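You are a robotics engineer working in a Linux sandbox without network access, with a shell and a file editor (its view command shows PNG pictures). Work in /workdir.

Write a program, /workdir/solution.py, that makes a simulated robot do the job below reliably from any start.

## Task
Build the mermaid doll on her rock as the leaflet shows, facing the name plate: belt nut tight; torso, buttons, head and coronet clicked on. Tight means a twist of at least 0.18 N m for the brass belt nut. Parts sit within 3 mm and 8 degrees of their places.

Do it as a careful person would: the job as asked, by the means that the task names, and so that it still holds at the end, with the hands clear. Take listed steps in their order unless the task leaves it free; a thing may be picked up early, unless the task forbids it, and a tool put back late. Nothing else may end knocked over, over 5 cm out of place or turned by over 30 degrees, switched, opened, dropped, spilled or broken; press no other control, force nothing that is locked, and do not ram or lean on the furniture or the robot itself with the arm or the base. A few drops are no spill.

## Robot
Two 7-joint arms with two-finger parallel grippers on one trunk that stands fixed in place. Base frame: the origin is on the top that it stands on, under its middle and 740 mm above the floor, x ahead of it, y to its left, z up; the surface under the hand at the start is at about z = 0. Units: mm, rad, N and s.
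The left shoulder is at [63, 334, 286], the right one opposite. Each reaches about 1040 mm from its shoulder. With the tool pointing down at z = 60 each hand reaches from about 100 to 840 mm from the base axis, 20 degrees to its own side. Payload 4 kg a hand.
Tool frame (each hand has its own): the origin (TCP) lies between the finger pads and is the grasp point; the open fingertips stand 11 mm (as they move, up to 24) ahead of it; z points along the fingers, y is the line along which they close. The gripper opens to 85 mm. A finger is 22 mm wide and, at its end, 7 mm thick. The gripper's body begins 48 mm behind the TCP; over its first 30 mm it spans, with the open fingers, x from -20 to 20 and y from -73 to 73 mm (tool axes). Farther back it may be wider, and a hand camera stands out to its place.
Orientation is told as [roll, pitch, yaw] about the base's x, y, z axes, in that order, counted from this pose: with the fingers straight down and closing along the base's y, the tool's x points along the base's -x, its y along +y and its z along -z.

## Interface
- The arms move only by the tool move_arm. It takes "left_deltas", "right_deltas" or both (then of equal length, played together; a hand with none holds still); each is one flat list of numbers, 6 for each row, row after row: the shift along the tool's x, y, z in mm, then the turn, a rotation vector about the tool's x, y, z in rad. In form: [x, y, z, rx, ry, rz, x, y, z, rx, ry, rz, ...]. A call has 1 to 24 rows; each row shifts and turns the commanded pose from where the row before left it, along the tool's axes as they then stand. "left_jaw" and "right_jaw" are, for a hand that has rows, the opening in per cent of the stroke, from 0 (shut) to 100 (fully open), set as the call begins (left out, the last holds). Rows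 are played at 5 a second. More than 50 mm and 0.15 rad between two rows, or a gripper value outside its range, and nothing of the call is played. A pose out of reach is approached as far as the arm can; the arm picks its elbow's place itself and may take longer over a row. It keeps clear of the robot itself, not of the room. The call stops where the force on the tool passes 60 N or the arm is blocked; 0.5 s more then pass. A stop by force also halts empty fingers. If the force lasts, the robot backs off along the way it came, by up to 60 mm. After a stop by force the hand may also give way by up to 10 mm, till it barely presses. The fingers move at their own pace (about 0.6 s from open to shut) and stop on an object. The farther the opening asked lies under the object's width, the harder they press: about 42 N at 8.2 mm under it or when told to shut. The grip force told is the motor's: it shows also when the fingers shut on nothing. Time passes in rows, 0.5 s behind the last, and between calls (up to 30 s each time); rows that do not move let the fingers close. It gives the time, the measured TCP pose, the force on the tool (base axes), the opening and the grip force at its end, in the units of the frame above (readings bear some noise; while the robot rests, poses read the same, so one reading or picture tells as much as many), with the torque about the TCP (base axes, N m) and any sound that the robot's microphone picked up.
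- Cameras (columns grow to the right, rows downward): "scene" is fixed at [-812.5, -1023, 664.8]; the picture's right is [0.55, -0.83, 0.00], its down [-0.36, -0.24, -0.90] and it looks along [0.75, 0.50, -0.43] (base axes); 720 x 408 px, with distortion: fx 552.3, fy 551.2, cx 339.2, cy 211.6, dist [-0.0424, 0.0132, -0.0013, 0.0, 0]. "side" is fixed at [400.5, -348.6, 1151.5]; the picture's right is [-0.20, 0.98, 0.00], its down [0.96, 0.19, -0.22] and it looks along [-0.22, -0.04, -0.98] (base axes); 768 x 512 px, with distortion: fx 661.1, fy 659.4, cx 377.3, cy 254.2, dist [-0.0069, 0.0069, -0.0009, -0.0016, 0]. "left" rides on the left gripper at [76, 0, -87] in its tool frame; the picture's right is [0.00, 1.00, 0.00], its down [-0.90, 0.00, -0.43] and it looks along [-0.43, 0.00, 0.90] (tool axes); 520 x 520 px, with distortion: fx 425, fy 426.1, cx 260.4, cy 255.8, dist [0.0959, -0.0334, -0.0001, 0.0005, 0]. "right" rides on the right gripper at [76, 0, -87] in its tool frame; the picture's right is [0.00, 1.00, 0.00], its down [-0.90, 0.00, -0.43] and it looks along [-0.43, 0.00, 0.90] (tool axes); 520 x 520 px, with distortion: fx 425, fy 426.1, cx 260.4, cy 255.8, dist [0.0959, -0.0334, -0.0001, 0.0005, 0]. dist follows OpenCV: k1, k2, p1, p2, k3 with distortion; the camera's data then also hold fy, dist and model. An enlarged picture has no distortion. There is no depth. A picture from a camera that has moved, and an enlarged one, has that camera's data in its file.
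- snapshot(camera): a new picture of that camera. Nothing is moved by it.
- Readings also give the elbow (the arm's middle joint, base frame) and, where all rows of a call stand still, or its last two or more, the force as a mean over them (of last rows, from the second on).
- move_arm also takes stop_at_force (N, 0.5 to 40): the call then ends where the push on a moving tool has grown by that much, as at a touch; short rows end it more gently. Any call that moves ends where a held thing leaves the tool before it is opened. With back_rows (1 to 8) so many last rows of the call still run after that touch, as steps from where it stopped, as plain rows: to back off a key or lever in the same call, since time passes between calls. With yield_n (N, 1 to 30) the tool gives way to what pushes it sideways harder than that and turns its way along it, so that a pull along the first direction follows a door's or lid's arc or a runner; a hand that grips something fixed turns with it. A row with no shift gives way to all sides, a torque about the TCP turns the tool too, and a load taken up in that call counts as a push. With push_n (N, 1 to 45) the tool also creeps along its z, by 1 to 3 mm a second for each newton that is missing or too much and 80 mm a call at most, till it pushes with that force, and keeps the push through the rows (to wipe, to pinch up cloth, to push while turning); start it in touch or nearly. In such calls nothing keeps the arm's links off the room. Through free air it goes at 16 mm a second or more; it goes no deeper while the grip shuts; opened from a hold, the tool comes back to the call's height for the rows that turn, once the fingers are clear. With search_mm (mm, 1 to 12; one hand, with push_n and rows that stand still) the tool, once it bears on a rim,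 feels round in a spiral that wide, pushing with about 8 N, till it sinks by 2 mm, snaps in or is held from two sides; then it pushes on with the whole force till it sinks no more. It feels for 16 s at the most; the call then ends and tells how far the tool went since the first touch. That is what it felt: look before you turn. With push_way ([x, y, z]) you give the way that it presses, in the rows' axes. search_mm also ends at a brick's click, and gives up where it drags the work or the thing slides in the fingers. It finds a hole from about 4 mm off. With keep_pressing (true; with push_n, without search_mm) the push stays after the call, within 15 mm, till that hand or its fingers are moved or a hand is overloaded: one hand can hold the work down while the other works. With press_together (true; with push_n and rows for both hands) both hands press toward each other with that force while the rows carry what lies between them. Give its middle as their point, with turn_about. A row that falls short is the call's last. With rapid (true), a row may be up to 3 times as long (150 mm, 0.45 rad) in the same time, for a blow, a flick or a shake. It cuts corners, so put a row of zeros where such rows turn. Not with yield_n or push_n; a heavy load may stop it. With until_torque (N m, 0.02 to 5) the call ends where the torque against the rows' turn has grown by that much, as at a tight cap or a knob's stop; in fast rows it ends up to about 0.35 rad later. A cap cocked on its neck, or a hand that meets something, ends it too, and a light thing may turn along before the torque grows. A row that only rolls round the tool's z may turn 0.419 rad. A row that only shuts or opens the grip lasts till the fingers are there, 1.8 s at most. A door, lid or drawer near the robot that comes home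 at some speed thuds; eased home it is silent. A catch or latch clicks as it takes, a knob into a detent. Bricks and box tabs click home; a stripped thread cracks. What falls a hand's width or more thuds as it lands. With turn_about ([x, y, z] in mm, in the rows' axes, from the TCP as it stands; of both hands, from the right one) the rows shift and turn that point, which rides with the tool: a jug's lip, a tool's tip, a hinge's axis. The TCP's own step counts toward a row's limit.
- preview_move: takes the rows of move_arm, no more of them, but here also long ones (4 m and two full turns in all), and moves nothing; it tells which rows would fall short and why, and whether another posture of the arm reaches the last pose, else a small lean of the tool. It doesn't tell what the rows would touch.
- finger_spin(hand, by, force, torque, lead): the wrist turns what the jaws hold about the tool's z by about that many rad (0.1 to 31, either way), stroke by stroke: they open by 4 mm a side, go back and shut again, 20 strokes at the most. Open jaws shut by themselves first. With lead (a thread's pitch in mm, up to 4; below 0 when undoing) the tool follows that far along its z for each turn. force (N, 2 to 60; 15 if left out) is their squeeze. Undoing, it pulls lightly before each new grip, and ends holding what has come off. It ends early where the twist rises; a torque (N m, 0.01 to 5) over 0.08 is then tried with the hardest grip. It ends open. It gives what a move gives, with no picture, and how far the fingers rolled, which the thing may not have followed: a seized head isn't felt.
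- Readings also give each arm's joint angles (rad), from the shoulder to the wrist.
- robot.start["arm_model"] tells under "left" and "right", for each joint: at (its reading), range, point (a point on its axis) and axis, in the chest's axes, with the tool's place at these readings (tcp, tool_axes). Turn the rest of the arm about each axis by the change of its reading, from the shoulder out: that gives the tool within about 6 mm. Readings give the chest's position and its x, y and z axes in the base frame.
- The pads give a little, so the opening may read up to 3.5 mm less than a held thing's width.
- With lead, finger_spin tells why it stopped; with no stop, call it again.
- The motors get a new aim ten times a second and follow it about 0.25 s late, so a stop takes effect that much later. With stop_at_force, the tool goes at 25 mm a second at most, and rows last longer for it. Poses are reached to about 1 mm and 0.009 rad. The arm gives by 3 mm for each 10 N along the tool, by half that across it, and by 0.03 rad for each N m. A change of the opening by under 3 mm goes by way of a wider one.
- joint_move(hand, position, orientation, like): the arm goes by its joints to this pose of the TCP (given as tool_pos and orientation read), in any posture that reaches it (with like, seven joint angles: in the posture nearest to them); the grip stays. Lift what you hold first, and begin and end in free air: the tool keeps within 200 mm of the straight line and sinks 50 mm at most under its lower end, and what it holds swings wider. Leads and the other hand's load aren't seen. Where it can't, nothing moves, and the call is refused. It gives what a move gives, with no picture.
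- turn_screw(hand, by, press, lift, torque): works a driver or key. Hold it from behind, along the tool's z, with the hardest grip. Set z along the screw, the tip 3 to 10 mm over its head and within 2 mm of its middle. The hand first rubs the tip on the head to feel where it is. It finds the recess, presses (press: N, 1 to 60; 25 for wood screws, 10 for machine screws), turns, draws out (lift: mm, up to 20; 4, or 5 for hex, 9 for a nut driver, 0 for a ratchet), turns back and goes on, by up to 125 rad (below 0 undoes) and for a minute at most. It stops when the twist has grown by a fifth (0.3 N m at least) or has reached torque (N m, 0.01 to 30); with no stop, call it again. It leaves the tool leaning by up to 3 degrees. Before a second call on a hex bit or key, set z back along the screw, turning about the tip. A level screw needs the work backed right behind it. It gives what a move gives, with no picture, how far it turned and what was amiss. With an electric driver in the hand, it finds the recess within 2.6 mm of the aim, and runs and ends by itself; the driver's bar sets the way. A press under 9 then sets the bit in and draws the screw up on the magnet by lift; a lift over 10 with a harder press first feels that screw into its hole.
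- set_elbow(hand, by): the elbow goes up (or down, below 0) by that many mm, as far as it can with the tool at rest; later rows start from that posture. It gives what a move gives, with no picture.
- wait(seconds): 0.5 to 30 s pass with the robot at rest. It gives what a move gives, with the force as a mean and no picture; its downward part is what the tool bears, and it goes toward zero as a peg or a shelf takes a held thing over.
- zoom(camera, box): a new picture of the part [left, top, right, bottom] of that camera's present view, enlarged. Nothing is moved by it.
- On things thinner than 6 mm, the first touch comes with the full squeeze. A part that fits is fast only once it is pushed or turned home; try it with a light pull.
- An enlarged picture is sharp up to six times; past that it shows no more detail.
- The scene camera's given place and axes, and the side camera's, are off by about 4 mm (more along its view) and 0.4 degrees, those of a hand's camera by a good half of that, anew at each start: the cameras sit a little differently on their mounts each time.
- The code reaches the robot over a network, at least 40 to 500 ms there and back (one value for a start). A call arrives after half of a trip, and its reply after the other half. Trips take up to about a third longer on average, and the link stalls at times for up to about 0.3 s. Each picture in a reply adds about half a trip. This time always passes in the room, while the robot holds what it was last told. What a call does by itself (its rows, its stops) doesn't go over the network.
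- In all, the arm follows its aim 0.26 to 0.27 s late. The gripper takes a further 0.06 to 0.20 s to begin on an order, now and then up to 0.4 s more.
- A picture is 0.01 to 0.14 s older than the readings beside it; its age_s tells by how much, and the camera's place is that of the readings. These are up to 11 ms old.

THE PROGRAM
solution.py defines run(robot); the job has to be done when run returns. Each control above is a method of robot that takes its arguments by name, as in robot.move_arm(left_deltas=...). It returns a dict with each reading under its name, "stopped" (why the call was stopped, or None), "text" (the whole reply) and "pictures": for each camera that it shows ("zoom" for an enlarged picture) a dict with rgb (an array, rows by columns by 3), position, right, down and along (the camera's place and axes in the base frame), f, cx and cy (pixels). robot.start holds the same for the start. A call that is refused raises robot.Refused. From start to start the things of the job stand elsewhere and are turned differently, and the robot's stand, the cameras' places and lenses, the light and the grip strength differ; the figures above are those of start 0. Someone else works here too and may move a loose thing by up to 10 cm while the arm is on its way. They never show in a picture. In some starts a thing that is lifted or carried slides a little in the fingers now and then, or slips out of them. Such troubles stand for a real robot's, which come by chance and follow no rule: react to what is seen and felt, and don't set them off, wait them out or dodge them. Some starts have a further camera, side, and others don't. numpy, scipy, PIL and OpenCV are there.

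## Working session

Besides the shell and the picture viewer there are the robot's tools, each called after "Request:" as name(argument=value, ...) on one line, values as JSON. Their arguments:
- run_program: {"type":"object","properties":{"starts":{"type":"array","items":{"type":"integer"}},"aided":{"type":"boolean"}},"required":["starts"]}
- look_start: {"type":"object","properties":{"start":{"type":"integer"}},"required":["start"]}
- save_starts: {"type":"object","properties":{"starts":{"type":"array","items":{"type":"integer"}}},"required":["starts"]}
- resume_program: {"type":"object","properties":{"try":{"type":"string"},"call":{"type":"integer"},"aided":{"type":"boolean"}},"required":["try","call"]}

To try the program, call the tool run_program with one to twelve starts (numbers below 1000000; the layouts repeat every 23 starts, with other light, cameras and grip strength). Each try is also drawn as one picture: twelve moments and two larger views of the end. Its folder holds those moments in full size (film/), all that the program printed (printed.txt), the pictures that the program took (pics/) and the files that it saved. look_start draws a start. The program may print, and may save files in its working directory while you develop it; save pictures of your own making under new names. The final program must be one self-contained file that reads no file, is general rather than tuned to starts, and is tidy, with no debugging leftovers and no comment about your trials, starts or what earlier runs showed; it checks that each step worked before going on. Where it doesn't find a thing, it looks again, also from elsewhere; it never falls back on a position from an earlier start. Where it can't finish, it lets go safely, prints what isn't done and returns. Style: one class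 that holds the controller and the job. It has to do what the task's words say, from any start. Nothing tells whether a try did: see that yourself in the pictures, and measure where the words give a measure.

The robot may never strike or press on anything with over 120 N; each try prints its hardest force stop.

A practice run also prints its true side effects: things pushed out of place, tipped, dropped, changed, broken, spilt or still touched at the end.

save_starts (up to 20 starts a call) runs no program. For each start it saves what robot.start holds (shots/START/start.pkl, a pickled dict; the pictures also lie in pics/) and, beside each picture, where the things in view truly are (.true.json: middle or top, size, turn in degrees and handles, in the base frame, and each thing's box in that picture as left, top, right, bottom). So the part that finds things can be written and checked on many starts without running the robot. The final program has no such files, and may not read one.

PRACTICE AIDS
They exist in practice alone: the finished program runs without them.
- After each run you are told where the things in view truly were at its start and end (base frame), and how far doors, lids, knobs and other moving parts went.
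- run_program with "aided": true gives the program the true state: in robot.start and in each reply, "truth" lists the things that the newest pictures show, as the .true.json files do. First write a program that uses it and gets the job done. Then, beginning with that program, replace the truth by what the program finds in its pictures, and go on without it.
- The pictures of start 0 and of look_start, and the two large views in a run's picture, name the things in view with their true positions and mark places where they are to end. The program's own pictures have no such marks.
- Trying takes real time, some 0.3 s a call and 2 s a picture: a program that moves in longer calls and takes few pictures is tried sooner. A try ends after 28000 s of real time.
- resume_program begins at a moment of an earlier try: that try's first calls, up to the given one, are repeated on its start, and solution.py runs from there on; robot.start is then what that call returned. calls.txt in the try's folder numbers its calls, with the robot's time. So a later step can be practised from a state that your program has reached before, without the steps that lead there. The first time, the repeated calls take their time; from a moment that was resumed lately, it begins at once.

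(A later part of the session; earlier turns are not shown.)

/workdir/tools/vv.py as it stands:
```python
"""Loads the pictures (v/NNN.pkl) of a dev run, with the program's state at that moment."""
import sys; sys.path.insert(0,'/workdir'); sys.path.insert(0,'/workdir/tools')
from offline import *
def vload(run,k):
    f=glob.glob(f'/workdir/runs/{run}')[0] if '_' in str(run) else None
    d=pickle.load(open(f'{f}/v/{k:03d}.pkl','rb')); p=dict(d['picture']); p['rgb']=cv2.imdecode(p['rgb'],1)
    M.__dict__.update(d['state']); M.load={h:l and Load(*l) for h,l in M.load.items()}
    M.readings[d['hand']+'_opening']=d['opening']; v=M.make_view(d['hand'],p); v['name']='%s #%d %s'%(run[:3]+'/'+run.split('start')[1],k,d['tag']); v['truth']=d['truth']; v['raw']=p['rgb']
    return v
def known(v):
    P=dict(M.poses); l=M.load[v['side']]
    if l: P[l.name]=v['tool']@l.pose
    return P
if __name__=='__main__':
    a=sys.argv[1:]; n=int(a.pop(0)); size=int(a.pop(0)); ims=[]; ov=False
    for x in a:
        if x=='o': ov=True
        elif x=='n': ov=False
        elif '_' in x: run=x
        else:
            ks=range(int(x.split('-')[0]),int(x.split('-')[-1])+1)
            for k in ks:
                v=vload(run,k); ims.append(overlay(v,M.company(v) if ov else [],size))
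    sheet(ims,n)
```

Request:
run_program(starts=[1,2,5,22], aided=true)

```text
start 1: the program ran to its end; ended at 727 s after 323 calls; force stops 0; side effects: md nut is still touched; picture: runs/022_start1/film.png
truly, at the start (base frame, mm): display rock middle [279.0, 101.0, 88.0], turned -99.0 degrees; pink tail fin middle [172.0, 257.0, 6.0], turned -126.0 degrees; purple tail section middle [183.0, 428.0, 12.0], turned -80.0 degrees; blue tail section middle [452.0, 266.0, 12.0], turned -99.0 degrees; teal tail section middle [394.0, 346.0, 12.0], turned -99.0 degrees; green tail section middle [371.0, 264.0, 12.0], turned -99.0 degrees; yellow hip frill middle [492.0, 329.0, 5.0], turned -97.0 degrees; right doll arm middle [325.0, -118.0, 53.0], turned -111.0 degrees; left doll arm middle [299.0, -186.0, 53.0], turned -111.0 degrees; pearl necklace middle [160.0, -110.0, 12.0], turned -111.0 degrees; red yarn wig middle [222.0, -191.0, 47.0], turned -111.0 degrees; red coral middle [320.0, 357.0, 31.0], turned -99.0 degrees; felt seaweed middle [308.0, 428.0, 35.0], turned -134.0 degrees; orange starfish middle [234.0, 336.0, 7.0], turned -134.0 degrees; white sea urchin middle [537.0, 392.0, 10.0], turned -113.0 degrees; brass belt nut middle [416.0, 424.0, 6.0], turned -99.0 degrees
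truly, at the end (base frame, mm): display rock middle [279.0, 101.0, 88.0], turned -99.0 degrees; pink tail fin middle [251.0, 106.0, 34.0], turned -101.0 degrees; purple tail section middle [279.0, 101.0, 52.0], turned -44.0 degrees; blue tail section middle [279.0, 101.0, 76.0], turned -109.0 degrees; teal tail section middle [279.0, 101.0, 100.0], turned -134.0 degrees; green tail section middle [279.0, 102.0, 124.0], turned -94.0 degrees; yellow hip frill middle [279.0, 101.0, 141.0], turned -92.0 degrees; right doll arm middle [325.0, -118.0, 53.0], turned -111.0 degrees; left doll arm middle [299.0, -186.0, 53.0], turned -111.0 degrees; pearl necklace middle [160.0, -110.0, 12.0], turned -111.0 degrees; red yarn wig middle [222.0, -191.0, 47.0], turned -111.0 degrees; red coral middle [312.0, 168.0, 59.0], turned -99.0 degrees; felt seaweed middle [290.0, 25.0, 63.0], turned -99.0 degrees; orange starfish middle [260.0, 173.0, 35.0], turned -99.0 degrees; white sea urchin middle [239.0, 37.0, 38.0], turned -151.0 degrees; brass belt nut middle [-10.0, 591.0, 411.0], turned 111.0 degrees
Not done: nut, torso, right arm, left arm, right button, left button, necklace, head, wig, coronet.

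start 2: the program ran to its end; ended at 930 s after 392 calls; force stops 0; side effects: none; picture: runs/022_start2/film.png
truly, at the start (base frame, mm): display rock middle [208.0, -464.0, 88.0], turned -99.0 degrees; pink tail fin middle [203.0, -315.0, 6.0], turned -109.0 degrees; purple tail section middle [247.0, -166.0, 12.0], turned -101.0 degrees; blue tail section middle [381.0, -300.0, 12.0], turned -99.0 degrees; teal tail section middle [323.0, -219.0, 12.0], turned -99.0 degrees; green tail section middle [300.0, -302.0, 12.0], turned -99.0 degrees; yellow hip frill middle [393.0, -206.0, 5.0], turned -103.0 degrees; right doll arm middle [272.0, -705.0, 53.0], turned -107.0 degrees; left doll arm middle [251.0, -774.0, 53.0], turned -107.0 degrees; pearl necklace middle [107.0, -708.0, 12.0], turned -107.0 degrees; red yarn wig middle [175.0, -784.0, 47.0], turned -107.0 degrees; red coral middle [59.0, -209.0, 31.0], turned -134.0 degrees; felt seaweed middle [152.0, -97.0, 35.0], turned -80.0 degrees; orange starfish middle [161.0, -192.0, 7.0], turned -134.0 degrees; white sea urchin middle [430.0, -122.0, 10.0], turned -131.0 degrees; brass belt nut middle [347.0, -143.0, 6.0], turned -98.0 degrees
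truly, at the end (base frame, mm): display rock middle [208.0, -464.0, 88.0], turned -99.0 degrees; pink tail fin middle [182.0, -453.0, 34.0], turned -112.0 degrees; purple tail section middle [208.0, -464.0, 52.0], turned -121.0 degrees; blue tail section middle [208.0, -464.0, 76.0], turned -99.0 degrees; teal tail section middle [208.0, -464.0, 100.0], turned -149.0 degrees; green tail section middle [207.0, -464.0, 124.0], turned -105.0 degrees; yellow hip frill middle [208.0, -464.0, 141.0], turned -96.0 degrees; right doll arm middle [272.0, -705.0, 53.0], turned -107.0 degrees; left doll arm middle [251.0, -774.0, 53.0], turned -107.0 degrees; pearl necklace middle [107.0, -708.0, 12.0], turned -107.0 degrees; red yarn wig middle [175.0, -784.0, 47.0], turned -107.0 degrees; red coral middle [240.0, -398.0, 59.0], turned -99.0 degrees; felt seaweed middle [218.0, -540.0, 63.0], turned -96.0 degrees; orange starfish middle [189.0, -392.0, 35.0], turned -98.0 degrees; white sea urchin middle [168.0, -529.0, 38.0], turned -95.0 degrees; brass belt nut middle [347.0, -143.0, 6.0], turned -98.0 degrees
Not done: nut, torso, right arm, left arm, right button, left button, necklace, head, wig, coronet.

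start 5: the program ran to its end; ended at 297 s after 130 calls; force stops 0; side effects: md weed is still touched; picture: runs/022_start5/film.png
truly, at the start (base frame, mm): display rock middle [279.0, 101.0, 88.0], turned -99.0 degrees; pink tail fin middle [152.0, 229.0, 6.0], turned -104.0 degrees; purple tail section middle [236.0, 478.0, 12.0], turned -134.0 degrees; blue tail section middle [452.0, 266.0, 12.0], turned -99.0 degrees; teal tail section middle [394.0, 346.0, 12.0], turned -99.0 degrees; green tail section middle [371.0, 264.0, 12.0], turned -99.0 degrees; yellow hip frill middle [474.0, 344.0, 5.0], turned -99.0 degrees; right doll arm middle [351.0, -127.0, 53.0], turned -111.0 degrees; left doll arm middle [325.0, -194.0, 53.0], turned -111.0 degrees; pearl necklace middle [186.0, -118.0, 12.0], turned -111.0 degrees; red yarn wig middle [248.0, -199.0, 47.0], turned -111.0 degrees; red coral middle [320.0, 357.0, 31.0], turned -99.0 degrees; felt seaweed middle [166.0, 380.0, 35.0], turned -83.0 degrees; orange starfish middle [264.0, 340.0, 7.0], turned -132.0 degrees; white sea urchin middle [500.0, 423.0, 10.0], turned -98.0 degrees; brass belt nut middle [416.0, 424.0, 6.0], turned -99.0 degrees
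truly, at the end (base frame, mm): display rock middle [279.0, 101.0, 88.0], turned -99.0 degrees; pink tail fin middle [152.0, 229.0, 6.0], turned -104.0 degrees; purple tail section middle [236.0, 478.0, 12.0], turned -134.0 degrees; blue tail section middle [452.0, 266.0, 12.0], turned -99.0 degrees; teal tail section middle [394.0, 346.0, 12.0], turned -99.0 degrees; green tail section middle [371.0, 264.0, 12.0], turned -99.0 degrees; yellow hip frill middle [474.0, 344.0, 5.0], turned -99.0 degrees; right doll arm middle [351.0, -127.0, 53.0], turned -111.0 degrees; left doll arm middle [325.0, -194.0, 53.0], turned -111.0 degrees; pearl necklace middle [186.0, -118.0, 12.0], turned -111.0 degrees; red yarn wig middle [248.0, -199.0, 47.0], turned -111.0 degrees; red coral middle [320.0, 357.0, 31.0], turned -99.0 degrees; felt seaweed middle [-11.0, -587.0, 439.0], turned -136.0 degrees; orange starfish middle [262.0, 175.0, 35.0], turned -26.0 degrees; white sea urchin middle [238.0, 36.0, 38.0], turned -152.0 degrees; brass belt nut middle [416.0, 424.0, 6.0], turned -99.0 degrees
Not done: seaweed, coral, fin, purple tail section, blue tail section, teal tail section, green tail section, frill, nut, torso, right arm, left arm, right button, left button, necklace, head, wig, coronet.

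start 22: the program ran to its end; ended at 901 s after 370 calls; force stops 0; side effects: none; picture: runs/022_start22/film.png
truly, at the start (base frame, mm): display rock middle [208.0, -464.0, 88.0], turned -99.0 degrees; pink tail fin middle [230.0, -275.0, 6.0], turned -113.0 degrees; purple tail section middle [276.0, -158.0, 12.0], turned -106.0 degrees; blue tail section middle [381.0, -300.0, 12.0], turned -99.0 degrees; teal tail section middle [323.0, -219.0, 12.0], turned -99.0 degrees; green tail section middle [300.0, -302.0, 12.0], turned -99.0 degrees; yellow hip frill middle [426.0, -212.0, 5.0], turned -117.0 degrees; right doll arm middle [240.0, -687.0, 53.0], turned -99.0 degrees; left doll arm middle [229.0, -758.0, 53.0], turned -98.0 degrees; pearl necklace middle [77.0, -714.0, 12.0], turned -99.0 degrees; red yarn wig middle [155.0, -779.0, 47.0], turned -99.0 degrees; red coral middle [110.0, -216.0, 31.0], turned -125.0 degrees; felt seaweed middle [165.0, -124.0, 35.0], turned -92.0 degrees; orange starfish middle [180.0, -194.0, 7.0], turned -114.0 degrees; white sea urchin middle [509.0, -174.0, 10.0], turned -112.0 degrees; brass belt nut middle [345.0, -142.0, 6.0], turned -99.0 degrees
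truly, at the end (base frame, mm): display rock middle [208.0, -464.0, 88.0], turned -99.0 degrees; pink tail fin middle [181.0, -460.0, 34.0], turned -99.0 degrees; purple tail section middle [208.0, -464.0, 52.0], turned 163.0 degrees; blue tail section middle [208.0, -464.0, 76.0], turned -89.0 degrees; teal tail section middle [209.0, -465.0, 100.0], turned -153.0 degrees; green tail section middle [209.0, -465.0, 124.0], turned -123.0 degrees; yellow hip frill middle [209.0, -464.0, 141.0], turned -111.0 degrees; right doll arm middle [240.0, -687.0, 53.0], turned -99.0 degrees; left doll arm middle [229.0, -758.0, 53.0], turned -98.0 degrees; pearl necklace middle [77.0, -714.0, 12.0], turned -99.0 degrees; red yarn wig middle [155.0, -779.0, 47.0], turned -99.0 degrees; red coral middle [241.0, -399.0, 59.0], turned -99.0 degrees; felt seaweed middle [219.0, -540.0, 63.0], turned -96.0 degrees; orange starfish middle [188.0, -391.0, 35.0], turned -171.0 degrees; white sea urchin middle [168.0, -528.0, 38.0], turned -46.0 degrees; brass belt nut middle [345.0, -142.0, 6.0], turned -99.0 degrees
quit at nut
```

```bash
cd /workdir; ./lg 022_start1 '== fin' 170
```

```text
[151 350s] == fin real 489 cpu 43
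[151 350s] grasp fin right cost 13 tilt -0 w 26
[154 358s] examine #65 r fin 0.55 [194.8 239.5 0 ] -126 d [-0.1 -0.9 0 0 0 -0.3]
[156 363s] examine #66 r fin 0.53 [194.9 239.9 0 ] -126 d [-0.3 -0.1 0 0 0 0 ]
[158 368s] jaws 0: w 25.4 grip 38 dz -0.5 [-0.1 -0.1 -1.1]
[159 368s] load #67 0.52/0.53 [-1.8 0.2 -0.1 -0.1 0.7 0.2] w 25.4 to seat 
[163 375s] doll #68 0.68 [-0.2 0.3 0 0 0 0 ]
[164 375s] peg #69 [68.4 54.9] [-0.1 0 0 0 0 0 ]
[165 375s] load #70 0.68/0.68 [-0.1 0.1 0 0 0.1 0 ] w 25.4 to seat [ 1. -2.7 177.1]
[167 380s] load #71 0.68/0.68 [0 0 0 0 0 0] w 25.4 to seat [ -0.9 2.7 162.2]
[169 383s] load #72 0.69/0.70 [0 0 0 0 0 0] w 25.4 to seat [ -0.1 -0.3 153.6]
[171 392s] lower left -2.0 of 63 F [-0.7 1. -0.9]
[172 394s] jaws 33: w 33.6 grip 0 dz -1.1 [-0.7 -0.6 -0.5]
[175 399s] doll #73 0.68 [ 0.1 -0.4 0 0 0 0 ]
[176 399s] INSPECT #74 fin 0.04 height 82.8 lean 6.4 turn -1.3 xy [ 0.8 -0.4]
[176 399s] == purple tail section real 578 cpu 63
[176 399s] grasp purple tail section right cost 27 tilt 39 w 33
[180 428s] examine #75 r purple tail section 0.68 [181.7 428. 0 ] 0 d [-0.8 0.3 0 0 0 0 ]
[182 432s] examine #76 r purple tail section 0.68 [181.5 428.3 0 ] 0 d [-0.2 0.3 0 0 0 0 ]
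[184 437s] jaws 0: w 32.2 grip 38 dz 0.3 [0.4 0 0.8]
[185 437s] load #77 0.67/0.68 [ 0.1 0.3 -0.1 -0.1 0.5 0 ] w 32.2 to seat 
[189 445s] doll #78 0.72 [ 0.2 0.7 0 0 0 0.1]
[190 445s] peg #79 [71.7 79.9] [ 0 -0.2 0 0 0 0 ]
[191 445s] load #80 0.66/0.70 [0 0 0 0 -0.3 0 ] w 32.2 to seat [ 0.6 1.2 166.2]
[193 450s] load #81 0.66/0.70 [0 0 0 0 -0.1 0 ] w 32.2 to seat [ -0.9 -0.6 148.6]
[195 453s] load #82 0.69/0.73 [0 0 0 0 -0.1 0 ] w 32.2 to seat [ 0 0 139.4]
[197 465s] lower left 0.6 of 137 F [-0.6 2.6 -0.2]
[198 466s] jaws 40: w 40.8 grip 0 dz 1.4 [-0.3 0.3 0.2]
[201 471s] doll #83 0.50 [ 0.1 -0.3 0 0 0 -0.1]
[202 471s] INSPECT #84 purple tail section 0.66 height 1.0 lean 1.3 turn 0.0 xy [ 0.3 -0.4]
[202 471s] == blue tail section real 679 cpu 70
[202 471s] grasp blue tail section left cost 11 tilt -0 w 42
[208 497s] examine #85 l blue tail section 0.82 [452.7 265.7 0 ] 0 d [ 0.2 0.2 0 0 0 0 ]
[210 501s] examine #86 l blue tail section 0.72 [452.4 265.6 0 ] 0 d [-0.3 -0.1 0 0 0 0 ]
[212 506s] jaws 0: w 41.6 grip 39 dz 0.2 [ 0.1 -0.5 0.7]
[213 506s] load #87 0.67/0.73 [-1. 0.2 -0.2 -0.3 -2. 0 ] w 41.6 to seat 
[217 514s] doll #88 0.57 [-0.2 0.9 0 0 0 0.3]
[218 514s] peg #89 [56.6 70.5] [-0.1 0.2 0 0 0 0 ]
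[219 514s] load #90 0.74/0.81 [0 0 0 0 -0.3 0 ] w 41.6 to seat [ -0.2 -0.6 151.7]
[221 519s] load #91 0.74/0.77 [0 0 0 0 -0.3 0 ] w 41.6 to seat [ -0.1 -0.3 125.8]
[223 522s] load #92 0.74/0.75 [0 0 0 0 -0.2 0 ] w 41.6 to seat [ -0.3 -0.3 115.9]
[225 532s] lower left -1.6 of 72 F [1.1 0 0 ]
[226 533s] jaws 50: w 49.8 grip 0 dz -0.5 [0.6 0.4 0.2]
[229 538s] doll #93 0.53 [0 -0.1 0 0 0 0 ]
[230 538s] INSPECT #94 blue tail section 0.83 height 1.0 lean 0.3 turn 0.0 xy [-0.2 -0.2]
[230 538s] == teal tail section real 765 cpu 75
[230 538s] grasp teal tail section left cost 7 tilt -0 w 50
[232 543s] examine #95 l teal tail section 0.63 [394.5 345.5 0 ] -0 d [ 0.4 -0.2 0 0 0 0 ]
[234 547s] examine #96 l teal tail section 0.54 [394.4 345.7 0 ] -0 d [-0.1 0.2 0 0 0 0 ]
[236 552s] jaws 0: w 49.4 grip 38 dz 0.9 [-0.1 0.1 -0.1]
[237 552s] load #97 0.61/0.69 [ 1.4 0 -1.8 0.1 0.9 0 ] w 49.4 to seat 
[241 559s] doll #98 0.59 [-0.2 0.2 0 0 0 0 ]
[242 559s] peg #99 [59.2 67.3] [-0.1 0 0 0 0 0 ]
[243 559s] load #100 0.80/0.80 [ 0 0 0 0 0 0] w 49.4 to seat [ -0.8 -2.4 139.8]
[245 565s] load #101 0.79/0.79 [ 0 0 0 0 0 0] w 49.4 to seat [-0.4 1.8 99. ]
[247 568s] load #102 0.80/0.79 [0 0 0 0 0 0] w 49.4 to seat [ 0.2 -0.5 92. ]
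[249 577s] lower left -0.7 of 72 F [4.2 0.7 0.8]
[250 579s] jaws 57: w 57.4 grip 0 dz -0.7 [ 0.9 0.1 -0.4]
[253 583s] doll #103 0.50 [ 0 0 0 0 0 0]
[254 583s] INSPECT #104 teal tail section 0.85 height 1.6 lean 1.6 turn 0.0 xy [ 0.7 -0.1]
[254 583s] == green tail section real 842 cpu 79
[254 583s] grasp green tail section left cost 5 tilt -0 w 54
[256 590s] examine #105 l green tail section 0.62 [371.3 263.4 0 ] -0 d [ 0.2 0.3 0 0 0 0 ]
[258 594s] examine #106 l green tail section 0.50 [371.3 263.4 0 ] 0 d [0.1 0 0 0 0 0 ]
[260 599s] jaws 0: w 52.7 grip 38 dz -0.8 [-1. 0.7 0.3]
[261 599s] load #107 0.65/0.74 [ 1. 0 -2. -0.2 1.2 0 ] w 52.7 to seat 
[267 612s] doll #108 0.46 [ 0.5 -0.5 0 0 0 0 ]
[268 612s] peg #109 [46.1 52.6] [-0.2 0.4 0 0 0 0 ]
[269 612s] load #110 0.80/0.81 [0 0 0 0.1 0 0 ] w 52.7 to seat [ 0.2 0.6 125.6]
[271 618s] load #111 0.80/0.80 [0 0 0 0 0.1 0 ] w 52.7 to seat [ 2. 0.2 76.2]
[273 620s] load #112 0.80/0.80 [0 0 0 0 0 0] w 52.7 to seat [-1.2 0.1 67.5]
[275 630s] lower left 1.8 of 65 F [-0.1 0.1 4.6]
[276 631s] jaws 61: w 60.4 grip 0 dz 2.8 [-0.9 0.8 1.5]
[279 635s] doll #113 0.53 [-0.2 -0.1 0 0 0 0 ]
[280 635s] INSPECT #114 green tail section 0.85 height 1.5 lean 0.2 turn 0.0 xy [-0.2 0 ]
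[280 635s] == frill real 924 cpu 84
[280 635s] grasp frill left cost 5 tilt -0 w 56
[282 641s] examine #115 l frill 0.59 [491.4 328.3 0 ] -0 d [-1.5 0.2 0 0 0 0 ]
[284 645s] examine #116 l frill 0.58 [491.7 328. 0 ] 0 d [ 0.3 -0.2 0 0 0 0 ]
[286 650s] jaws 0: w 56.7 grip 38 dz 0.1 [ 0.2 -0.3 -0.4]
[287 650s] load #117 0.57/0.63 [-0.9 0 -0.1 -0.5 -0.6 0 ] w 56.7 to seat 
[291 658s] doll #118 0.60 [ 0.1 0.2 0 0 0 0 ]
[292 658s] peg #119 [59.8 60.2] [-0.1 -0.2 0 0 0 0 ]
[293 658s] load #120 0.62/0.68 [-0.1 0 0 0 0 0 ] w 56.7 to seat [ -1.7 -1.4 119.5]
[295 665s] load #121 0.64/0.69 [0 0 0 0 0.1 0 ] w 56.7 to seat [ 0.6 2.4 54.1]
[297 668s] load #122 0.63/0.68 [0 0 0 0 0.1 0 ] w 56.7 to seat [0 0.4 44.3]
[298 674s] ['lower'] row 22: FORCE F [ 0 -0.1 0.7] w 56.7 z 171.9
[298 674s] lower left 14.9 of 41 F [ 0 -0.1 0.7]
[300 675s] load #123 0.63/0.69 [ 0 0 0 0 0.1 0 ] w 56.7 to seat [ 0.4 -0.6 18.1]
[301 679s] ['lower'] row 12: FORCE F [ 0.4 -0.9 -0.1] w 56.7 z 163.8
[301 679s] lower left 6.8 of 41 F [ 0.4 -0.9 -0.1]
[303 681s] load #124 0.63/0.68 [ 0 0 0 0 0 0] w 56.7 to seat [0.8 0.7 9.9]
[304 685s] lower left -0.6 of 41 F [1.1 1.2 0.9]
[305 686s] jaws 65: w 65.2 grip 0 dz 0.4 [ 0.6 -0.7 -0.4]
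[308 690s] doll #125 0.51 [0 0.1 0 0 0 0 ]
[309 690s] INSPECT #126 frill 0.67 height 2.2 lean 0.5 turn 0.0 xy [-0.1 -0.8]
[309 690s] == nut real 1019 cpu 88
[309 690s] grasp nut left cost 4 tilt -0 w 28
[311 696s] examine #127 l nut 0.63 [416.9 423.6 0 ] 0 d [ 0.3 0.4 0 0 0 0 ]
[313 700s] examine #128 l nut 0.74 [416.7 423.2 0 ] 0 d [-0.2 -0.3 0 0 0 0 ]
[315 704s] jaws 0: w 27.5 grip 39 dz -0.2 [ 0 -0.5 0.5]
[316 704s] load #129 0.75/0.79 [-0.6 -0.1 -0.1 0 -0.9 0 ] w 27.5 to seat 
[318 709s] Setback: the nut can't be fitted with this grip.
[319 713s] == nut real 1047 cpu 89
[319 713s] Setback: the nut can't be fitted with this grip.
[320 717s] == nut real 1052 cpu 89
[320 717s] Setback: the nut can't be fitted with this grip.
[320 717s] == nut real 1053 cpu 89
[320 717s] Setback: the nut can't be fitted with this grip.
[320 717s] == nut real 1053 cpu 89
[320 717s] Setback: the nut can't be fitted with this grip.
[320 717s] == nut real 1053 cpu 89
[320 717s] Setback: the nut can't be fitted with this grip.
[323 727s] Not done: nut, torso, right arm, left arm, right button, left button, necklace, head, wig, coronet.
[323 727s] END real 1067 cpu 89
```

```bash
cd /workdir && ./lg 022_start5 '== starfish' 70; echo; ./lg 022_start2 '== nut' 40; echo; ./lg 022_start22 '== nut' 40
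```

```text
[74 171s] == starfish real 244 cpu 31
[74 171s] grasp starfish right cost 12 tilt -0 w 40
[80 196s] examine #35 r starfish 0.74 [265.3 341. 0 ] 12 d [-0.2 -0.4 0 0 0 -0.2]
[82 199s] examine #36 r starfish 0.66 [265.1 340.8 0 ] 12 d [-0.2 -0.1 0 0 0 0 ]
[84 204s] jaws 0: w 39.9 grip 27 dz 0.7 [-0.5 -0.3 0 ]
[85 204s] load #37 0.64/0.64 [ 0.7 0.1 0 -0.1 0.1 0.3] w 39.9 to seat 
[89 211s] doll #38 0.80 [ 0.2 -0.3 0 0 0 -0.2]
[90 211s] peg #39 [79.9 73.5] [0 0 0 0 0 0]
[91 211s] load #40 0.84/0.84 [ 0 0 0 0 0.1 -0.1] w 39.9 to seat [ 0.7 -0.1 40.4]
[93 214s] load #41 0.84/0.84 [ 0 0 0 0 0 0] w 39.9 to seat [ 0.8 -0.4 20.8]
[95 216s] load #42 0.84/0.84 [0 0 0 0 0 0] w 39.9 to seat [-0.8 0.6 13.9]
[96 220s] lower left -0.1 of 10 F [-0.6 -0.9 2.6]
[97 221s] jaws 48: w 48.1 grip 0 dz -0.5 [ 0.3 1.1 -0.2]
[100 224s] doll #43 0.86 [ 0.4 -0.1 0 0 0 0 ]
[101 224s] INSPECT #44 starfish 0.87 height 0.1 lean 0.3 turn 0.6 xy [0.3 0.6]
[101 224s] == seaweed real 314 cpu 34
[101 224s] grasp seaweed right cost 18 tilt -38 w 21
[105 236s] examine #45 r seaweed 0.78 [166.3 380.2 0 ] -83 d [ 0 0 0 0 0 -0.4]
[107 239s] examine #46 r seaweed 0.80 [166.4 380.1 0 ] -84 d [ 0.1 0.1 0 0 0 -0.8]
[109 243s] jaws 0: w 20.8 grip 28 dz 0.0 [0.2 0.3 0.3]
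[110 243s] load #47 0.38/0.71 [ 0.9 0.8 0.9 -2. 0.9 -5.5] w 20.8 to seat 
[113 249s] jaws 29: w 28.8 grip 0 dz 0.2 [0.4 0.5 0.3]
[114 251s] grasp seaweed right cost 17 tilt 12 w 21
[118 267s] examine #48 r seaweed 0.74 [212.2 363.5 0 ] -80 d [ 0.8 -0.4 0 0 0 0.7]
[120 271s] examine #49 r seaweed 0.66 [211.7 363.9 0 ] -79 d [-0.5 -0.3 0 0 0 0.9]
[122 275s] jaws 0: w 20.6 grip 28 dz -1.2 [-0.4 0.9 -0.6]
[123 275s] load #50 0.32/0.54 [ 0.6 0.1 -0.7 3.1 1.6 -0.2] w 20.6 to seat 
[125 278s] Setback: the seaweed can't be fitted with this grip.
[126 282s] == seaweed real 382 cpu 40
[126 282s] Setback: the seaweed can't be fitted with this grip.
[127 285s] == seaweed real 387 cpu 40
[127 285s] Setback: the seaweed can't be fitted with this grip.
[127 285s] == seaweed real 387 cpu 40
[127 285s] Setback: the seaweed can't be fitted with this grip.
[127 285s] == seaweed real 387 cpu 40
[127 285s] Setback: the seaweed can't be fitted with this grip.
[127 285s] == seaweed real 387 cpu 40
[127 285s] Setback: the seaweed can't be fitted with this grip.
[130 297s] Not done: seaweed, coral, fin, purple tail section, blue tail section, teal tail section, green tail section, frill, nut, torso, right arm, left arm, right but
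[130 297s] END real 403 cpu 40

[382 840s] == nut real 1299 cpu 105
[382 840s] Setback: there is no free grip on the nut.
[383 855s] jaws 85: w 85.0 grip 0 dz -0.6 [0 0.4 0.6]
[383 855s] == nut real 1322 cpu 117
[383 855s] Setback: there is no free grip on the nut.
[384 869s] jaws 85: w 85.0 grip 0 dz 0.0 [0.1 0.1 0 ]
[384 869s] == nut real 1347 cpu 130
[384 869s] Setback: there is no free grip on the nut.
[385 883s] jaws 85: w 85.0 grip 0 dz 0.0 [-0.1 -0.6 -0.2]
[385 883s] == nut real 1372 cpu 143
[385 883s] Setback: there is no free grip on the nut.
[386 896s] jaws 85: w 85.0 grip 0 dz 0.0 [ 0.3 -0.5 0.3]
[386 896s] == nut real 1395 cpu 156
[386 896s] Setback: there is no free grip on the nut.
[387 910s] jaws 85: w 85.0 grip 0 dz 0.0 [-0.5 0.5 -0.6]
[387 910s] == nut real 1418 cpu 168
[387 910s] Setback: there is no free grip on the nut.
[388 923s] jaws 85: w 85.0 grip 0 dz 0.0 [0.1 0.8 0.3]
[391 930s] Not done: nut, torso, right arm, left arm, right button, left button, necklace, head, wig, coronet.
[391 930s] END real 1447 cpu 180

[364 821s] == nut real 1155 cpu 107
[364 821s] Setback: there is no free grip on the nut.
[365 832s] jaws 85: w 84.7 grip 0 dz 0.5 [-0.6 -0.3 -0.3]
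[365 832s] == nut real 1171 cpu 115
[365 832s] Setback: there is no free grip on the nut.
[366 844s] jaws 85: w 84.7 grip 0 dz 0.0 [0.3 0.3 0.7]
[366 844s] == nut real 1192 cpu 126
[366 844s] Setback: there is no free grip on the nut.
[367 858s] jaws 85: w 84.7 grip 0 dz 0.0 [-0.4 -0.6 -0.6]
[367 858s] == nut real 1217 cpu 139
[367 858s] Setback: there is no free grip on the nut.
[368 872s] jaws 85: w 84.7 grip 0 dz 0.0 [-0.5 0 0.1]
[368 872s] == nut real 1241 cpu 152
[368 872s] Setback: there is no free grip on the nut.
[369 887s] jaws 85: w 84.7 grip 0 dz 0.0 [ 0.4 -0.8 -0.5]
[369 887s] == nut real 1267 cpu 166
[369 887s] Setback: there is no free grip on the nut.
[370 901s] jaws 85: w 84.7 grip 0 dz 0.0 [ 0.2 0.4 -0.6]
[370 901s] QUIT
[370 901s] END real 1293 cpu 179
```

```bash
cd /workdir && grep -h "INSPECT\|Setback" runs/022_start2/log.txt runs/022_start22/log.txt | cut -c1-120 | grep -v "free grip"; grep -h "lower left" runs/022_start2/log.txt runs/022_start22/log.txt | awk '{printf "%s/%s ", $5,$7}'; ls runs/022_start1/*.pkl; tail -3 runs/022_start1/calls.txt | cut -c1-200; python3 tools/vv.py 4 330 022_start1 n 73 74 84 126 o 113 118 125 129
```

```text
[85 209s]  INSPECT #38 urchin 0.84 height 0.2 lean 0.2 turn 0.0 xy [ 0.1 -0. ]
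[99 249s] Setback: the left arm finds no way there.
[114 273s]  INSPECT #48 starfish 0.86 height 0.6 lean 0.1 turn 1.3 xy [-0.1  0.4]
[150 352s]  INSPECT #60 seaweed 0.78 height 0.1 lean 0.1 turn 2.0 xy [-0.3 -0.6]
[180 420s]  INSPECT #70 coral 0.81 height -0.2 lean 0.2 turn 0.2 xy [-0.4 -0.5]
[223 518s]  INSPECT #84 fin 0.77 height 0.0 lean 0.4 turn -13.4 xy [ 0.5 -0.1]
[248 585s]  INSPECT #94 purple tail section 0.67 height 1.3 lean 0.6 turn 0.0 xy [-0.3  0.1]
[274 635s]  INSPECT #105 blue tail section 0.87 height 1.7 lean 0.4 turn 0.0 xy [ 0.1 -0. ]
[325 725s]  INSPECT #123 teal tail section 0.86 height 1.9 lean 0.8 turn 0.0 xy [0.6 0.2]
[354 780s]  INSPECT #135 green tail section 0.72 height 1.5 lean 0.3 turn 0.0 xy [-0.1  0.4]
[382 840s]  INSPECT #145 frill 0.72 height 3.4 lean 0.2 turn 0.0 xy [ 0.3 -0.3]
[86 217s]  INSPECT #38 urchin 0.83 height 0.9 lean 0.3 turn 0.0 xy [-0.1  0.5]
[96 248s] Setback: the fingers did not shut on the starfish.
[100 256s] Setback: the starfish has moved.
[129 309s]  INSPECT #51 starfish 0.86 height 0.2 lean 0.4 turn 0.1 xy [0.3 0.6]
[159 379s]  INSPECT #61 seaweed 0.75 height -0.9 lean 0.1 turn 2.9 xy [ 0.  -0.2]
[189 444s]  INSPECT #71 coral 0.82 height -0.1 lean 0.1 turn -0.0 xy [ 0.6 -0.3]
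[217 510s]  INSPECT #81 fin 0.04 height 71.4 lean 6.1 turn -0.1 xy [ 0.7 -0.1]
[223 543s] Setback: the purple tail section is not where it was.
[256 609s]  INSPECT #95 purple tail section 0.74 height 1.5 lean 0.6 turn 0.0 xy [-0.  0.]
[280 655s]  INSPECT #105 blue tail section 0.79 height 1.2 lean 0.3 turn 0.0 xy [-0.4  0.3]
[310 715s]  INSPECT #116 teal tail section 0.86 height 1.6 lean 1.2 turn 0.0 xy [ 0.6 -0.4]
[334 760s]  INSPECT #126 green tail section 0.74 height 0.8 lean 1.3 turn 0.0 xy [ 0.6 -0.2]
[364 821s]  INSPECT #137 frill 0.69 height 3.2 lean 0.5 turn 0.0 xy [ 0.2 -0.4]
0.2/10 1.3/10 9.5/10 9.9/10 -0.3/10 0.8/10 50.0/75 -1.8/75 -1.8/117 40.4/72 11.7/72 40.6/72 40.8/72 40.6/72 40.5/72 40.3/72 40.1/72 40.2/72 40.4/72 -0.5/72 33.1/65 32.8/65 1.8/65 2.6/41 0.2/10 -0.5/10 -0.4/10 -0.1/10 -1.0/75 0.1/75 -1.0/75 40.7/72 -0.2/72 0.3/65 7.4/41 -0.7/41 runs/022_start1/state_blue_tail_section_202.pkl
runs/022_start1/state_coral_126.pkl
runs/022_start1/state_fin_151.pkl
runs/022_start1/state_frill_280.pkl
runs/022_start1/state_green_tail_section_254.pkl
runs/022_start1/state_nut_309.pkl
runs/022_start1/state_nut_319.pkl
runs/022_start1/state_nut_320.pkl
runs/022_start1/state_purple_tail_section_176.pkl
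runs/022_start1/state_seaweed_101.pkl
runs/022_start1/state_starfish_74.pkl
runs/022_start1/state_teal_tail_section_230.pkl
runs/022_start1/state_urchin_46.pkl
321 718.3 s move_arm
322 725.1 s joint_move
323 726.8 s move_arm
```

View /tmp/g.png

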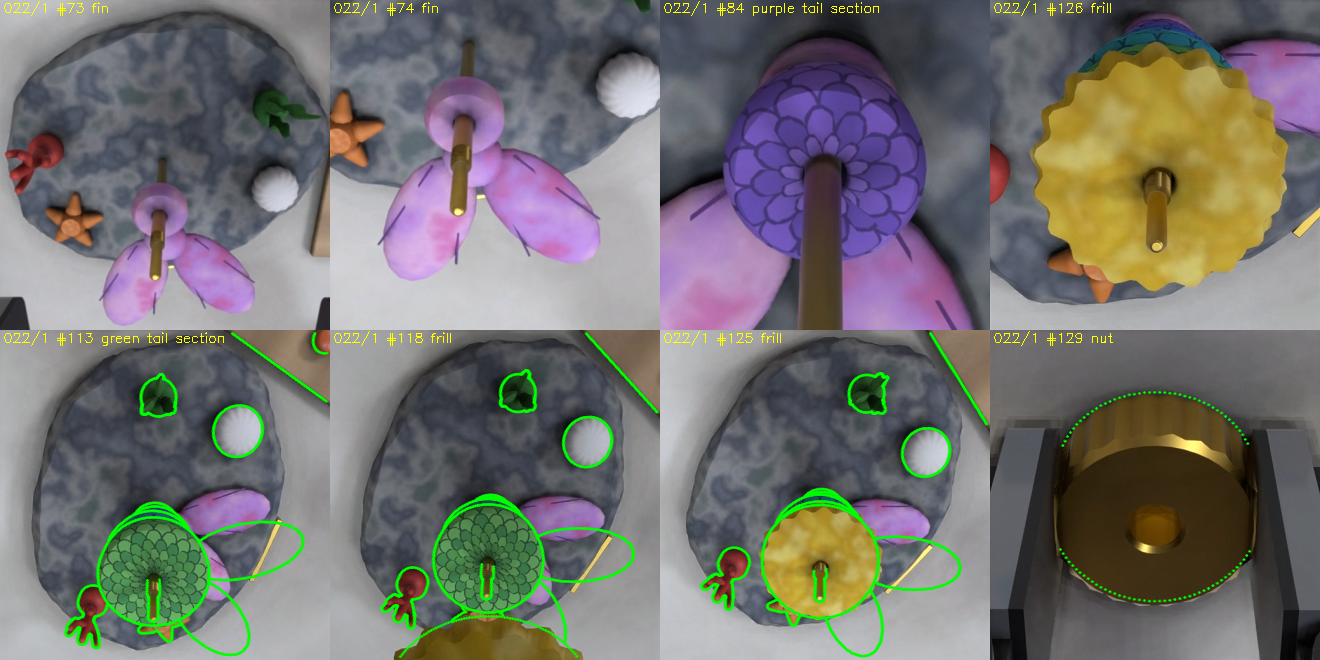

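```bash
cd /workdir && ./lg 022_start2 '== teal' 75 | cut -c1-130; ./lg 022_start2 '== starfish' 14; ./lg 022_start22 '== starfish' 22; ./lg 022_start22 '== purple' 12
```

```text
[274 635s] == teal tail section real 905 cpu 86
[274 635s] grasp teal tail section right cost 15 tilt 12 w 50
[278 648s] examine #106 r teal tail section 0.60 [ 322.9 -219.2 0 ] 0 d [-0.2 0 0 0 0 0 ]
[280 652s] examine #107 r teal tail section 0.54 [ 322.7 -219.3 0 ] -0 d [-0.2 -0.1 0 0 0 0 ]
[282 656s] jaws 0: w 49.4 grip 41 dz 0.8 [ 0 -0.2 1.1]
[283 656s] load #108 0.58/0.68 [ 1.5 0.1 -2.1 0 1.1 0 ] w 49.4 to seat 
[289 668s] doll #109 0.72 [ 0 0.4 0 0 0 0 ]
[290 668s] peg #110 [71.8 54.8] [ 0.2 -0.2 0 0 0 0 ]
[291 668s] load #111 0.79/0.80 [ 0 0 0 0.1 0 0 ] w 49.4 to seat [ -1.9 2. 128.4]
[293 674s] load #112 0.79/0.80 [ 0 0 0 0.1 0 0 ] w 49.4 to seat [ 0.7 -1.7 101.9]
[295 676s] load #113 0.79/0.79 [0 0 0 0 0 0] w 49.4 to seat [ 0.3 0 91.9]
[296 682s] ['lower'] row 23: FORCE F [ 1.1 -1.7 -0.2] w 49.4 z 176.6
[296 682s] lower left 40.6 of 72 F [ 1.1 -1.7 -0.2]
[298 684s] load #114 0.79/0.79 [ 0.1 0 0 0 0.3 0 ] w 49.4 to seat [ 1.4 0 59.6]
[299 687s] ['lower'] row 7: FORCE F [ 3.6 -1. 0.4] w 49.4 z 176.8
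[299 687s] lower left 40.8 of 72 F [ 3.6 -1. 0.4]
[301 688s] load #115 0.79/0.80 [ 0.1 0 0 0 0.4 0 ] w 49.4 to seat [ 1.1 -0.1 59.7]
[302 691s] ['lower'] row 6: FORCE F [ 1.7 -1.8 0.9] w 49.4 z 176.6
[302 691s] lower left 40.6 of 72 F [ 1.7 -1.8 0.9]
[304 692s] load #116 0.79/0.79 [ 0.2 0 0 0 0.4 0 ] w 49.4 to seat [ 1.1 -0.1 60.1]
[305 695s] ['lower'] row 7: FORCE F [ 2.6 -0.8 0.7] w 49.4 z 176.5
[305 695s] lower left 40.5 of 72 F [ 2.6 -0.8 0.7]
[307 697s] load #117 0.79/0.79 [ 0.2 0 0 0 0.4 0 ] w 49.4 to seat [ 0.7 0.2 60 ]
[308 699s] ['lower'] row 5: FORCE F [ 1. -0.9 -0.2] w 49.4 z 176.2
[308 699s] lower left 40.3 of 72 F [ 1. -0.9 -0.2]
[310 701s] load #118 0.78/0.79 [ 0.5 -0.1 -0.1 0.1 1.3 0 ] w 49.4 to seat [ 1.7 -0.7 60.5]
[311 704s] ['lower'] row 8: FORCE F [ 1.4 -1.8 -0.4] w 49.4 z 176.1
[311 704s] lower left 40.1 of 72 F [ 1.4 -1.8 -0.4]
[313 705s] load #119 0.80/0.80 [ 0.3 0 -0.1 0.1 1. 0 ] w 49.4 to seat [ 0.8 -0.5 59.8]
[314 708s] ['lower'] row 8: FORCE F [3.6 0.3 1.3] w 49.4 z 176.1
[314 708s] lower left 40.2 of 72 F [3.6 0.3 1.3]
[316 710s] load #120 0.77/0.79 [ 0.6 -0.1 -0.2 0.1 1.7 0 ] w 49.4 to seat [ 0.3 -0.3 59.9]
[317 713s] ['lower'] row 8: FORCE F [3.2 1. 2. ] w 49.1 z 176.3
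[317 713s] lower left 40.4 of 72 F [3.2 1. 2. ]
[319 714s] load #121 0.78/0.80 [ 0.4 0 -0.2 0.1 1.5 0 ] w 49.1 to seat [ 0.4 -0.4 59.4]
[320 720s] lower left -0.5 of 72 F [ 2. -1. -0.5]
[321 721s] jaws 57: w 57.1 grip 0 dz -0.0 [ 0.5 -0.6 0.1]
[324 725s] doll #122 0.71 [-0.2 -0.3 0 0 0 0 ]
[325 725s] INSPECT #123 teal tail section 0.86 height 1.9 lean 0.8 turn 0.0 xy [0.6 0.2]
[325 725s] == green tail section real 1088 cpu 94
[325 725s] grasp green tail section right cost 15 tilt 12 w 54
[327 732s] examine #124 r green tail section 0.58 [ 299.5 -301.6 0 ] -0 d [-0.5 0.1 0 0 0 0 ]
[329 736s] examine #125 r green tail section 0.48 [ 299.5 -301.6 0 ] -0 d [-0.1 0 0 0 0 0 ]
[331 741s] jaws 0: w 53.3 grip 40 dz -1.4 [ 0.8 0.1 -0.1]
[332 741s] load #126 0.55/0.61 [ 0.4 0.3 -0.2 0.1 -1.4 0 ] w 53.3 to seat 
[336 748s] doll #127 0.73 [ 0 -0.2 0 0 0 0 ]
[337 748s] peg #128 [73. 58.1] [-0.1 -0.1 0 0 0 0 ]
[338 748s] load #129 0.27/0.75 [ 0.4 0 -5.4 -0.1 1.7 0 ] w 52.7 to seat [ 1.9 0.4 121.3]
[340 754s] load #130 0.78/0.78 [ 0 0 0 0 0.1 0 ] w 52.7 to seat [ 0.5 -1.5 76.2]
[342 757s] load #131 0.78/0.78 [0 0 0 0 0 0] w 52.7 to seat [ 0.8 -0.4 68.3]
[343 763s] ['lower'] row 24: FORCE F [ 2.4 -1.2 -0.3] w 52.7 z 169.5
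[343 763s] lower left 33.1 of 65 F [ 2.4 -1.2 -0.3]
[345 765s] load #132 0.77/0.77 [ 0 0 0 -0.1 0 0 ] w 52.7 to seat [ 0.6 -0.4 35.2]
[346 768s] ['lower'] row 7: FORCE F [ 2.8 -0.5 0.1] w 52.7 z 169.2
[346 768s] lower left 32.8 of 65 F [ 2.8 -0.5 0.1]
[348 769s] load #133 0.77/0.76 [ 0 0 0 0 0.1 0 ] w 52.7 to seat [ 0.5 -0.9 36.5]
[349 774s] ['lower'] row 17: FORCE F [ 1.9 -1.9 0 ] w 52.7 z 138.2
[349 774s] lower left 1.8 of 65 F [ 1.9 -1.9 0 ]
[350 775s] jaws 61: w 60.9 grip 0 dz -0.2 [ 0.5 0.2 -0.2]
[353 780s] doll #134 0.70 [ 0 0.1 0 0 0 0 ]
[354 780s] INSPECT #135 green tail section 0.72 height 1.5 lean 0.3 turn 0.0 xy [-0.1 0.4]
[354 780s] == frill real 1201 cpu 100
[354 780s] grasp frill right cost 9 tilt -0 w 56
[358 795s] examine #136 r frill 0.59 [ 392.8 -204.6 0 ] 0 d [-1.8 0.4 0 0 0 0 ]
[360 799s] examine #137 r frill 0.60 [ 392.8 -205. 0 ] -0 d [ 0.1 -0.4 0 0 0 0 ]
[362 804s] jaws 0: w 56.0 grip 41 dz -0.5 [ 0.1 0.2 -0.2]
[363 804s] load #138 0.59/0.66 [ 1.9 0 -3.4 -0.3 3.2 0 ] w 56.0 to seat 
[369 817s] doll #139 0.68 [0 -0.2 0 0 0 0 ]
[370 817s] peg #140 [68.4 62.1] [-0.1 0.2 0 0 0 0 ]
[371 817s] load #141 0.71/0.72 [0 0 0 -0.1 0.1 0 ] w 56.0 to seat [ 0 0.6 111.7]
[373 823s] load #142 0.72/0.72 [ 0 0 0 0 0.1 0 ] w 56.0 to seat [-0.1 -0.6 51.9]
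[375 826s] load #143 0.72/0.73 [ 0 0 0 0 0.1 0 ] w 56.0 to seat [ 0.1 0.3 44.5]
[377 834s] ['lower'] row 4: FORCE F [ 0.4 -0.5 1.1] w 56.0 z 155.7
[377 834s] lower left 2.6 of 41 F [ 0.4 -0.5 1.1]
[378 836s] jaws 64: w 64.5 grip 0 dz -0.1 [-0.5 0.2 0.1]
[85 209s] == starfish real 294 cpu 33
[85 209s] grasp starfish left cost 19 tilt -12 w 40
[91 232s] examine #39 l starfish 0.82 [ 161.6 -191.1 0 ] 10 d [-0.6 -0.3 0 0 0 0.4]
[93 236s] examine #40 l starfish 0.81 [ 161.4 -191.5 0 ] 10 d [-0.2 -0.3 0 0 0 -0.1]
[95 241s] jaws 0: w 39.8 grip 41 dz -0.0 [ 0.8 -0.3 2.9]
[96 241s] load #41 0.79/0.81 [0 0.2 -0.1 -0.1 0 0.2] w 39.8 to seat 
[99 249s] Setback: the left arm finds no way there.
[99 249s] == starfish real 338 cpu 36
[102 256s] doll #42 0.71 [ 0.9 -0.5 0 0 0 0.2]
[103 256s] peg #43 [70.8 70.7] [-0.1 0 0 0 0 0 ]
[104 256s] load #44 0.68/0.80 [ 1.1 -0.1 -1.6 -1.4 -0.7 -1.8] w 39.8 to seat [-0.3 -1.2 50.3]
[106 260s] load #45 0.80/0.82 [0 0 0 -0.2 0 -0.1] w 39.8 to seat [ 1.8 0.8 22.2]
[108 263s] load #46 0.82/0.84 [0 0 0 -0.2 0 -0.1] w 39.8 to seat [-0.4 0.1 13.6]
[109 267s] lower left 1.3 of 10 F [0.4 1.6 2.8]
[86 217s] == starfish real 306 cpu 37
[86 217s] grasp starfish left cost 24 tilt 12 w 40
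[92 239s] examine #39 l starfish 0.79 [ 181. -192.7 0 ] 102 d [ 0.6 -0.7 0 0 0 -0.1]
[94 244s] examine #40 l starfish 0.75 [ 181. -192.8 0 ] 102 d [0 0.1 0 0 0 0.1]
[96 248s] jaws 0: w 0.2 grip 34 dz 11.6 [ 0.8 0.1 18.7]
[96 248s] Setback: the fingers did not shut on the starfish.
[97 250s] jaws 9: w 10.1 grip 0 dz 11.6 [ 1.7 -0.4 2. ]
[98 254s] == starfish real 340 cpu 38
[98 254s] grasp starfish left cost 21 tilt 12 w 40
[100 256s] examine #41 l starfish 0.77 [ 172.6 -186.5 0 ] 88 d [ 7.9 6.8 0 0 0 -14.5]
[100 256s] Setback: the starfish has moved.
[101 258s] jaws 62: w 61.6 grip 0 dz -0.4 [ 1.2 -0.8 -1.1]
[102 262s] == starfish real 349 cpu 39
[102 262s] grasp starfish left cost 18 tilt -12 w 40
[104 265s] examine #42 l starfish 0.77 [ 172.6 -186.6 0 ] 88 d [-0.1 0 0 0 0 0.1]
[106 269s] examine #43 l starfish 0.76 [ 172.6 -186.4 0 ] 88 d [ 0.2 0 0 0 0 -0.1]
[108 274s] jaws 0: w 39.8 grip 44 dz 0.4 [ 0.2 0 -0.4]
[109 274s] load #44 0.70/0.70 [-0.3 0 0 -0.7 0.8 -0.3] w 39.8 to seat 
[115 287s] doll #45 0.66 [-0.2 1. 0 0 0 0.2]
[116 287s] peg #46 [65.7 70.3] [0 0 0 0 0 0]
[117 287s] load #47 0.87/0.87 [ 0 0 0 -0.1 0.1 -0.1] w 39.8 to seat [ 0.8 -0.3 49.8]
[119 291s] load #48 0.88/0.87 [0 0 0 -0.1 0.1 0 ] w 39.8 to seat [-0.6 0 22. ]
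[217 510s] == purple tail section real 695 cpu 72
[217 510s] grasp purple tail section right cost 18 tilt 12 w 33
[221 539s] examine #82 r purple tail section 0.71 [ 275.5 -158.2 0 ] -0 d [-0.2 0.7 0 0 0 0 ]
[223 543s] examine #83 r purple tail section 0.00 [ 275.5 -158.3 0 ] -0 d [ 0 -0.1 0 0 0 0 ]
[223 543s] Setback: the purple tail section is not where it was.
[224 546s] jaws 54: w 54.0 grip 0 dz -0.8 [-0.5 0.2 0 ]
[225 549s] == purple tail section real 732 cpu 77
[225 549s] search ('purple tail section',)
[230 557s] examine #85 r purple tail section 0.84 [218.2 -82.2 0 ] 0 d [-0.4 0 0 0 0 0 ]
[230 557s] grasp purple tail section right cost 28 tilt 12 w 33
[232 564s] examine #86 r purple tail section 0.76 [218.6 -81.8 0 ] 0 d [ 0.4 0.4 0 0 0 0 ]
[234 568s] examine #87 r purple tail section 0.67 [218.4 -81.8 0 ] 0 d [-0.2 0 0 0 0 0 ]
```

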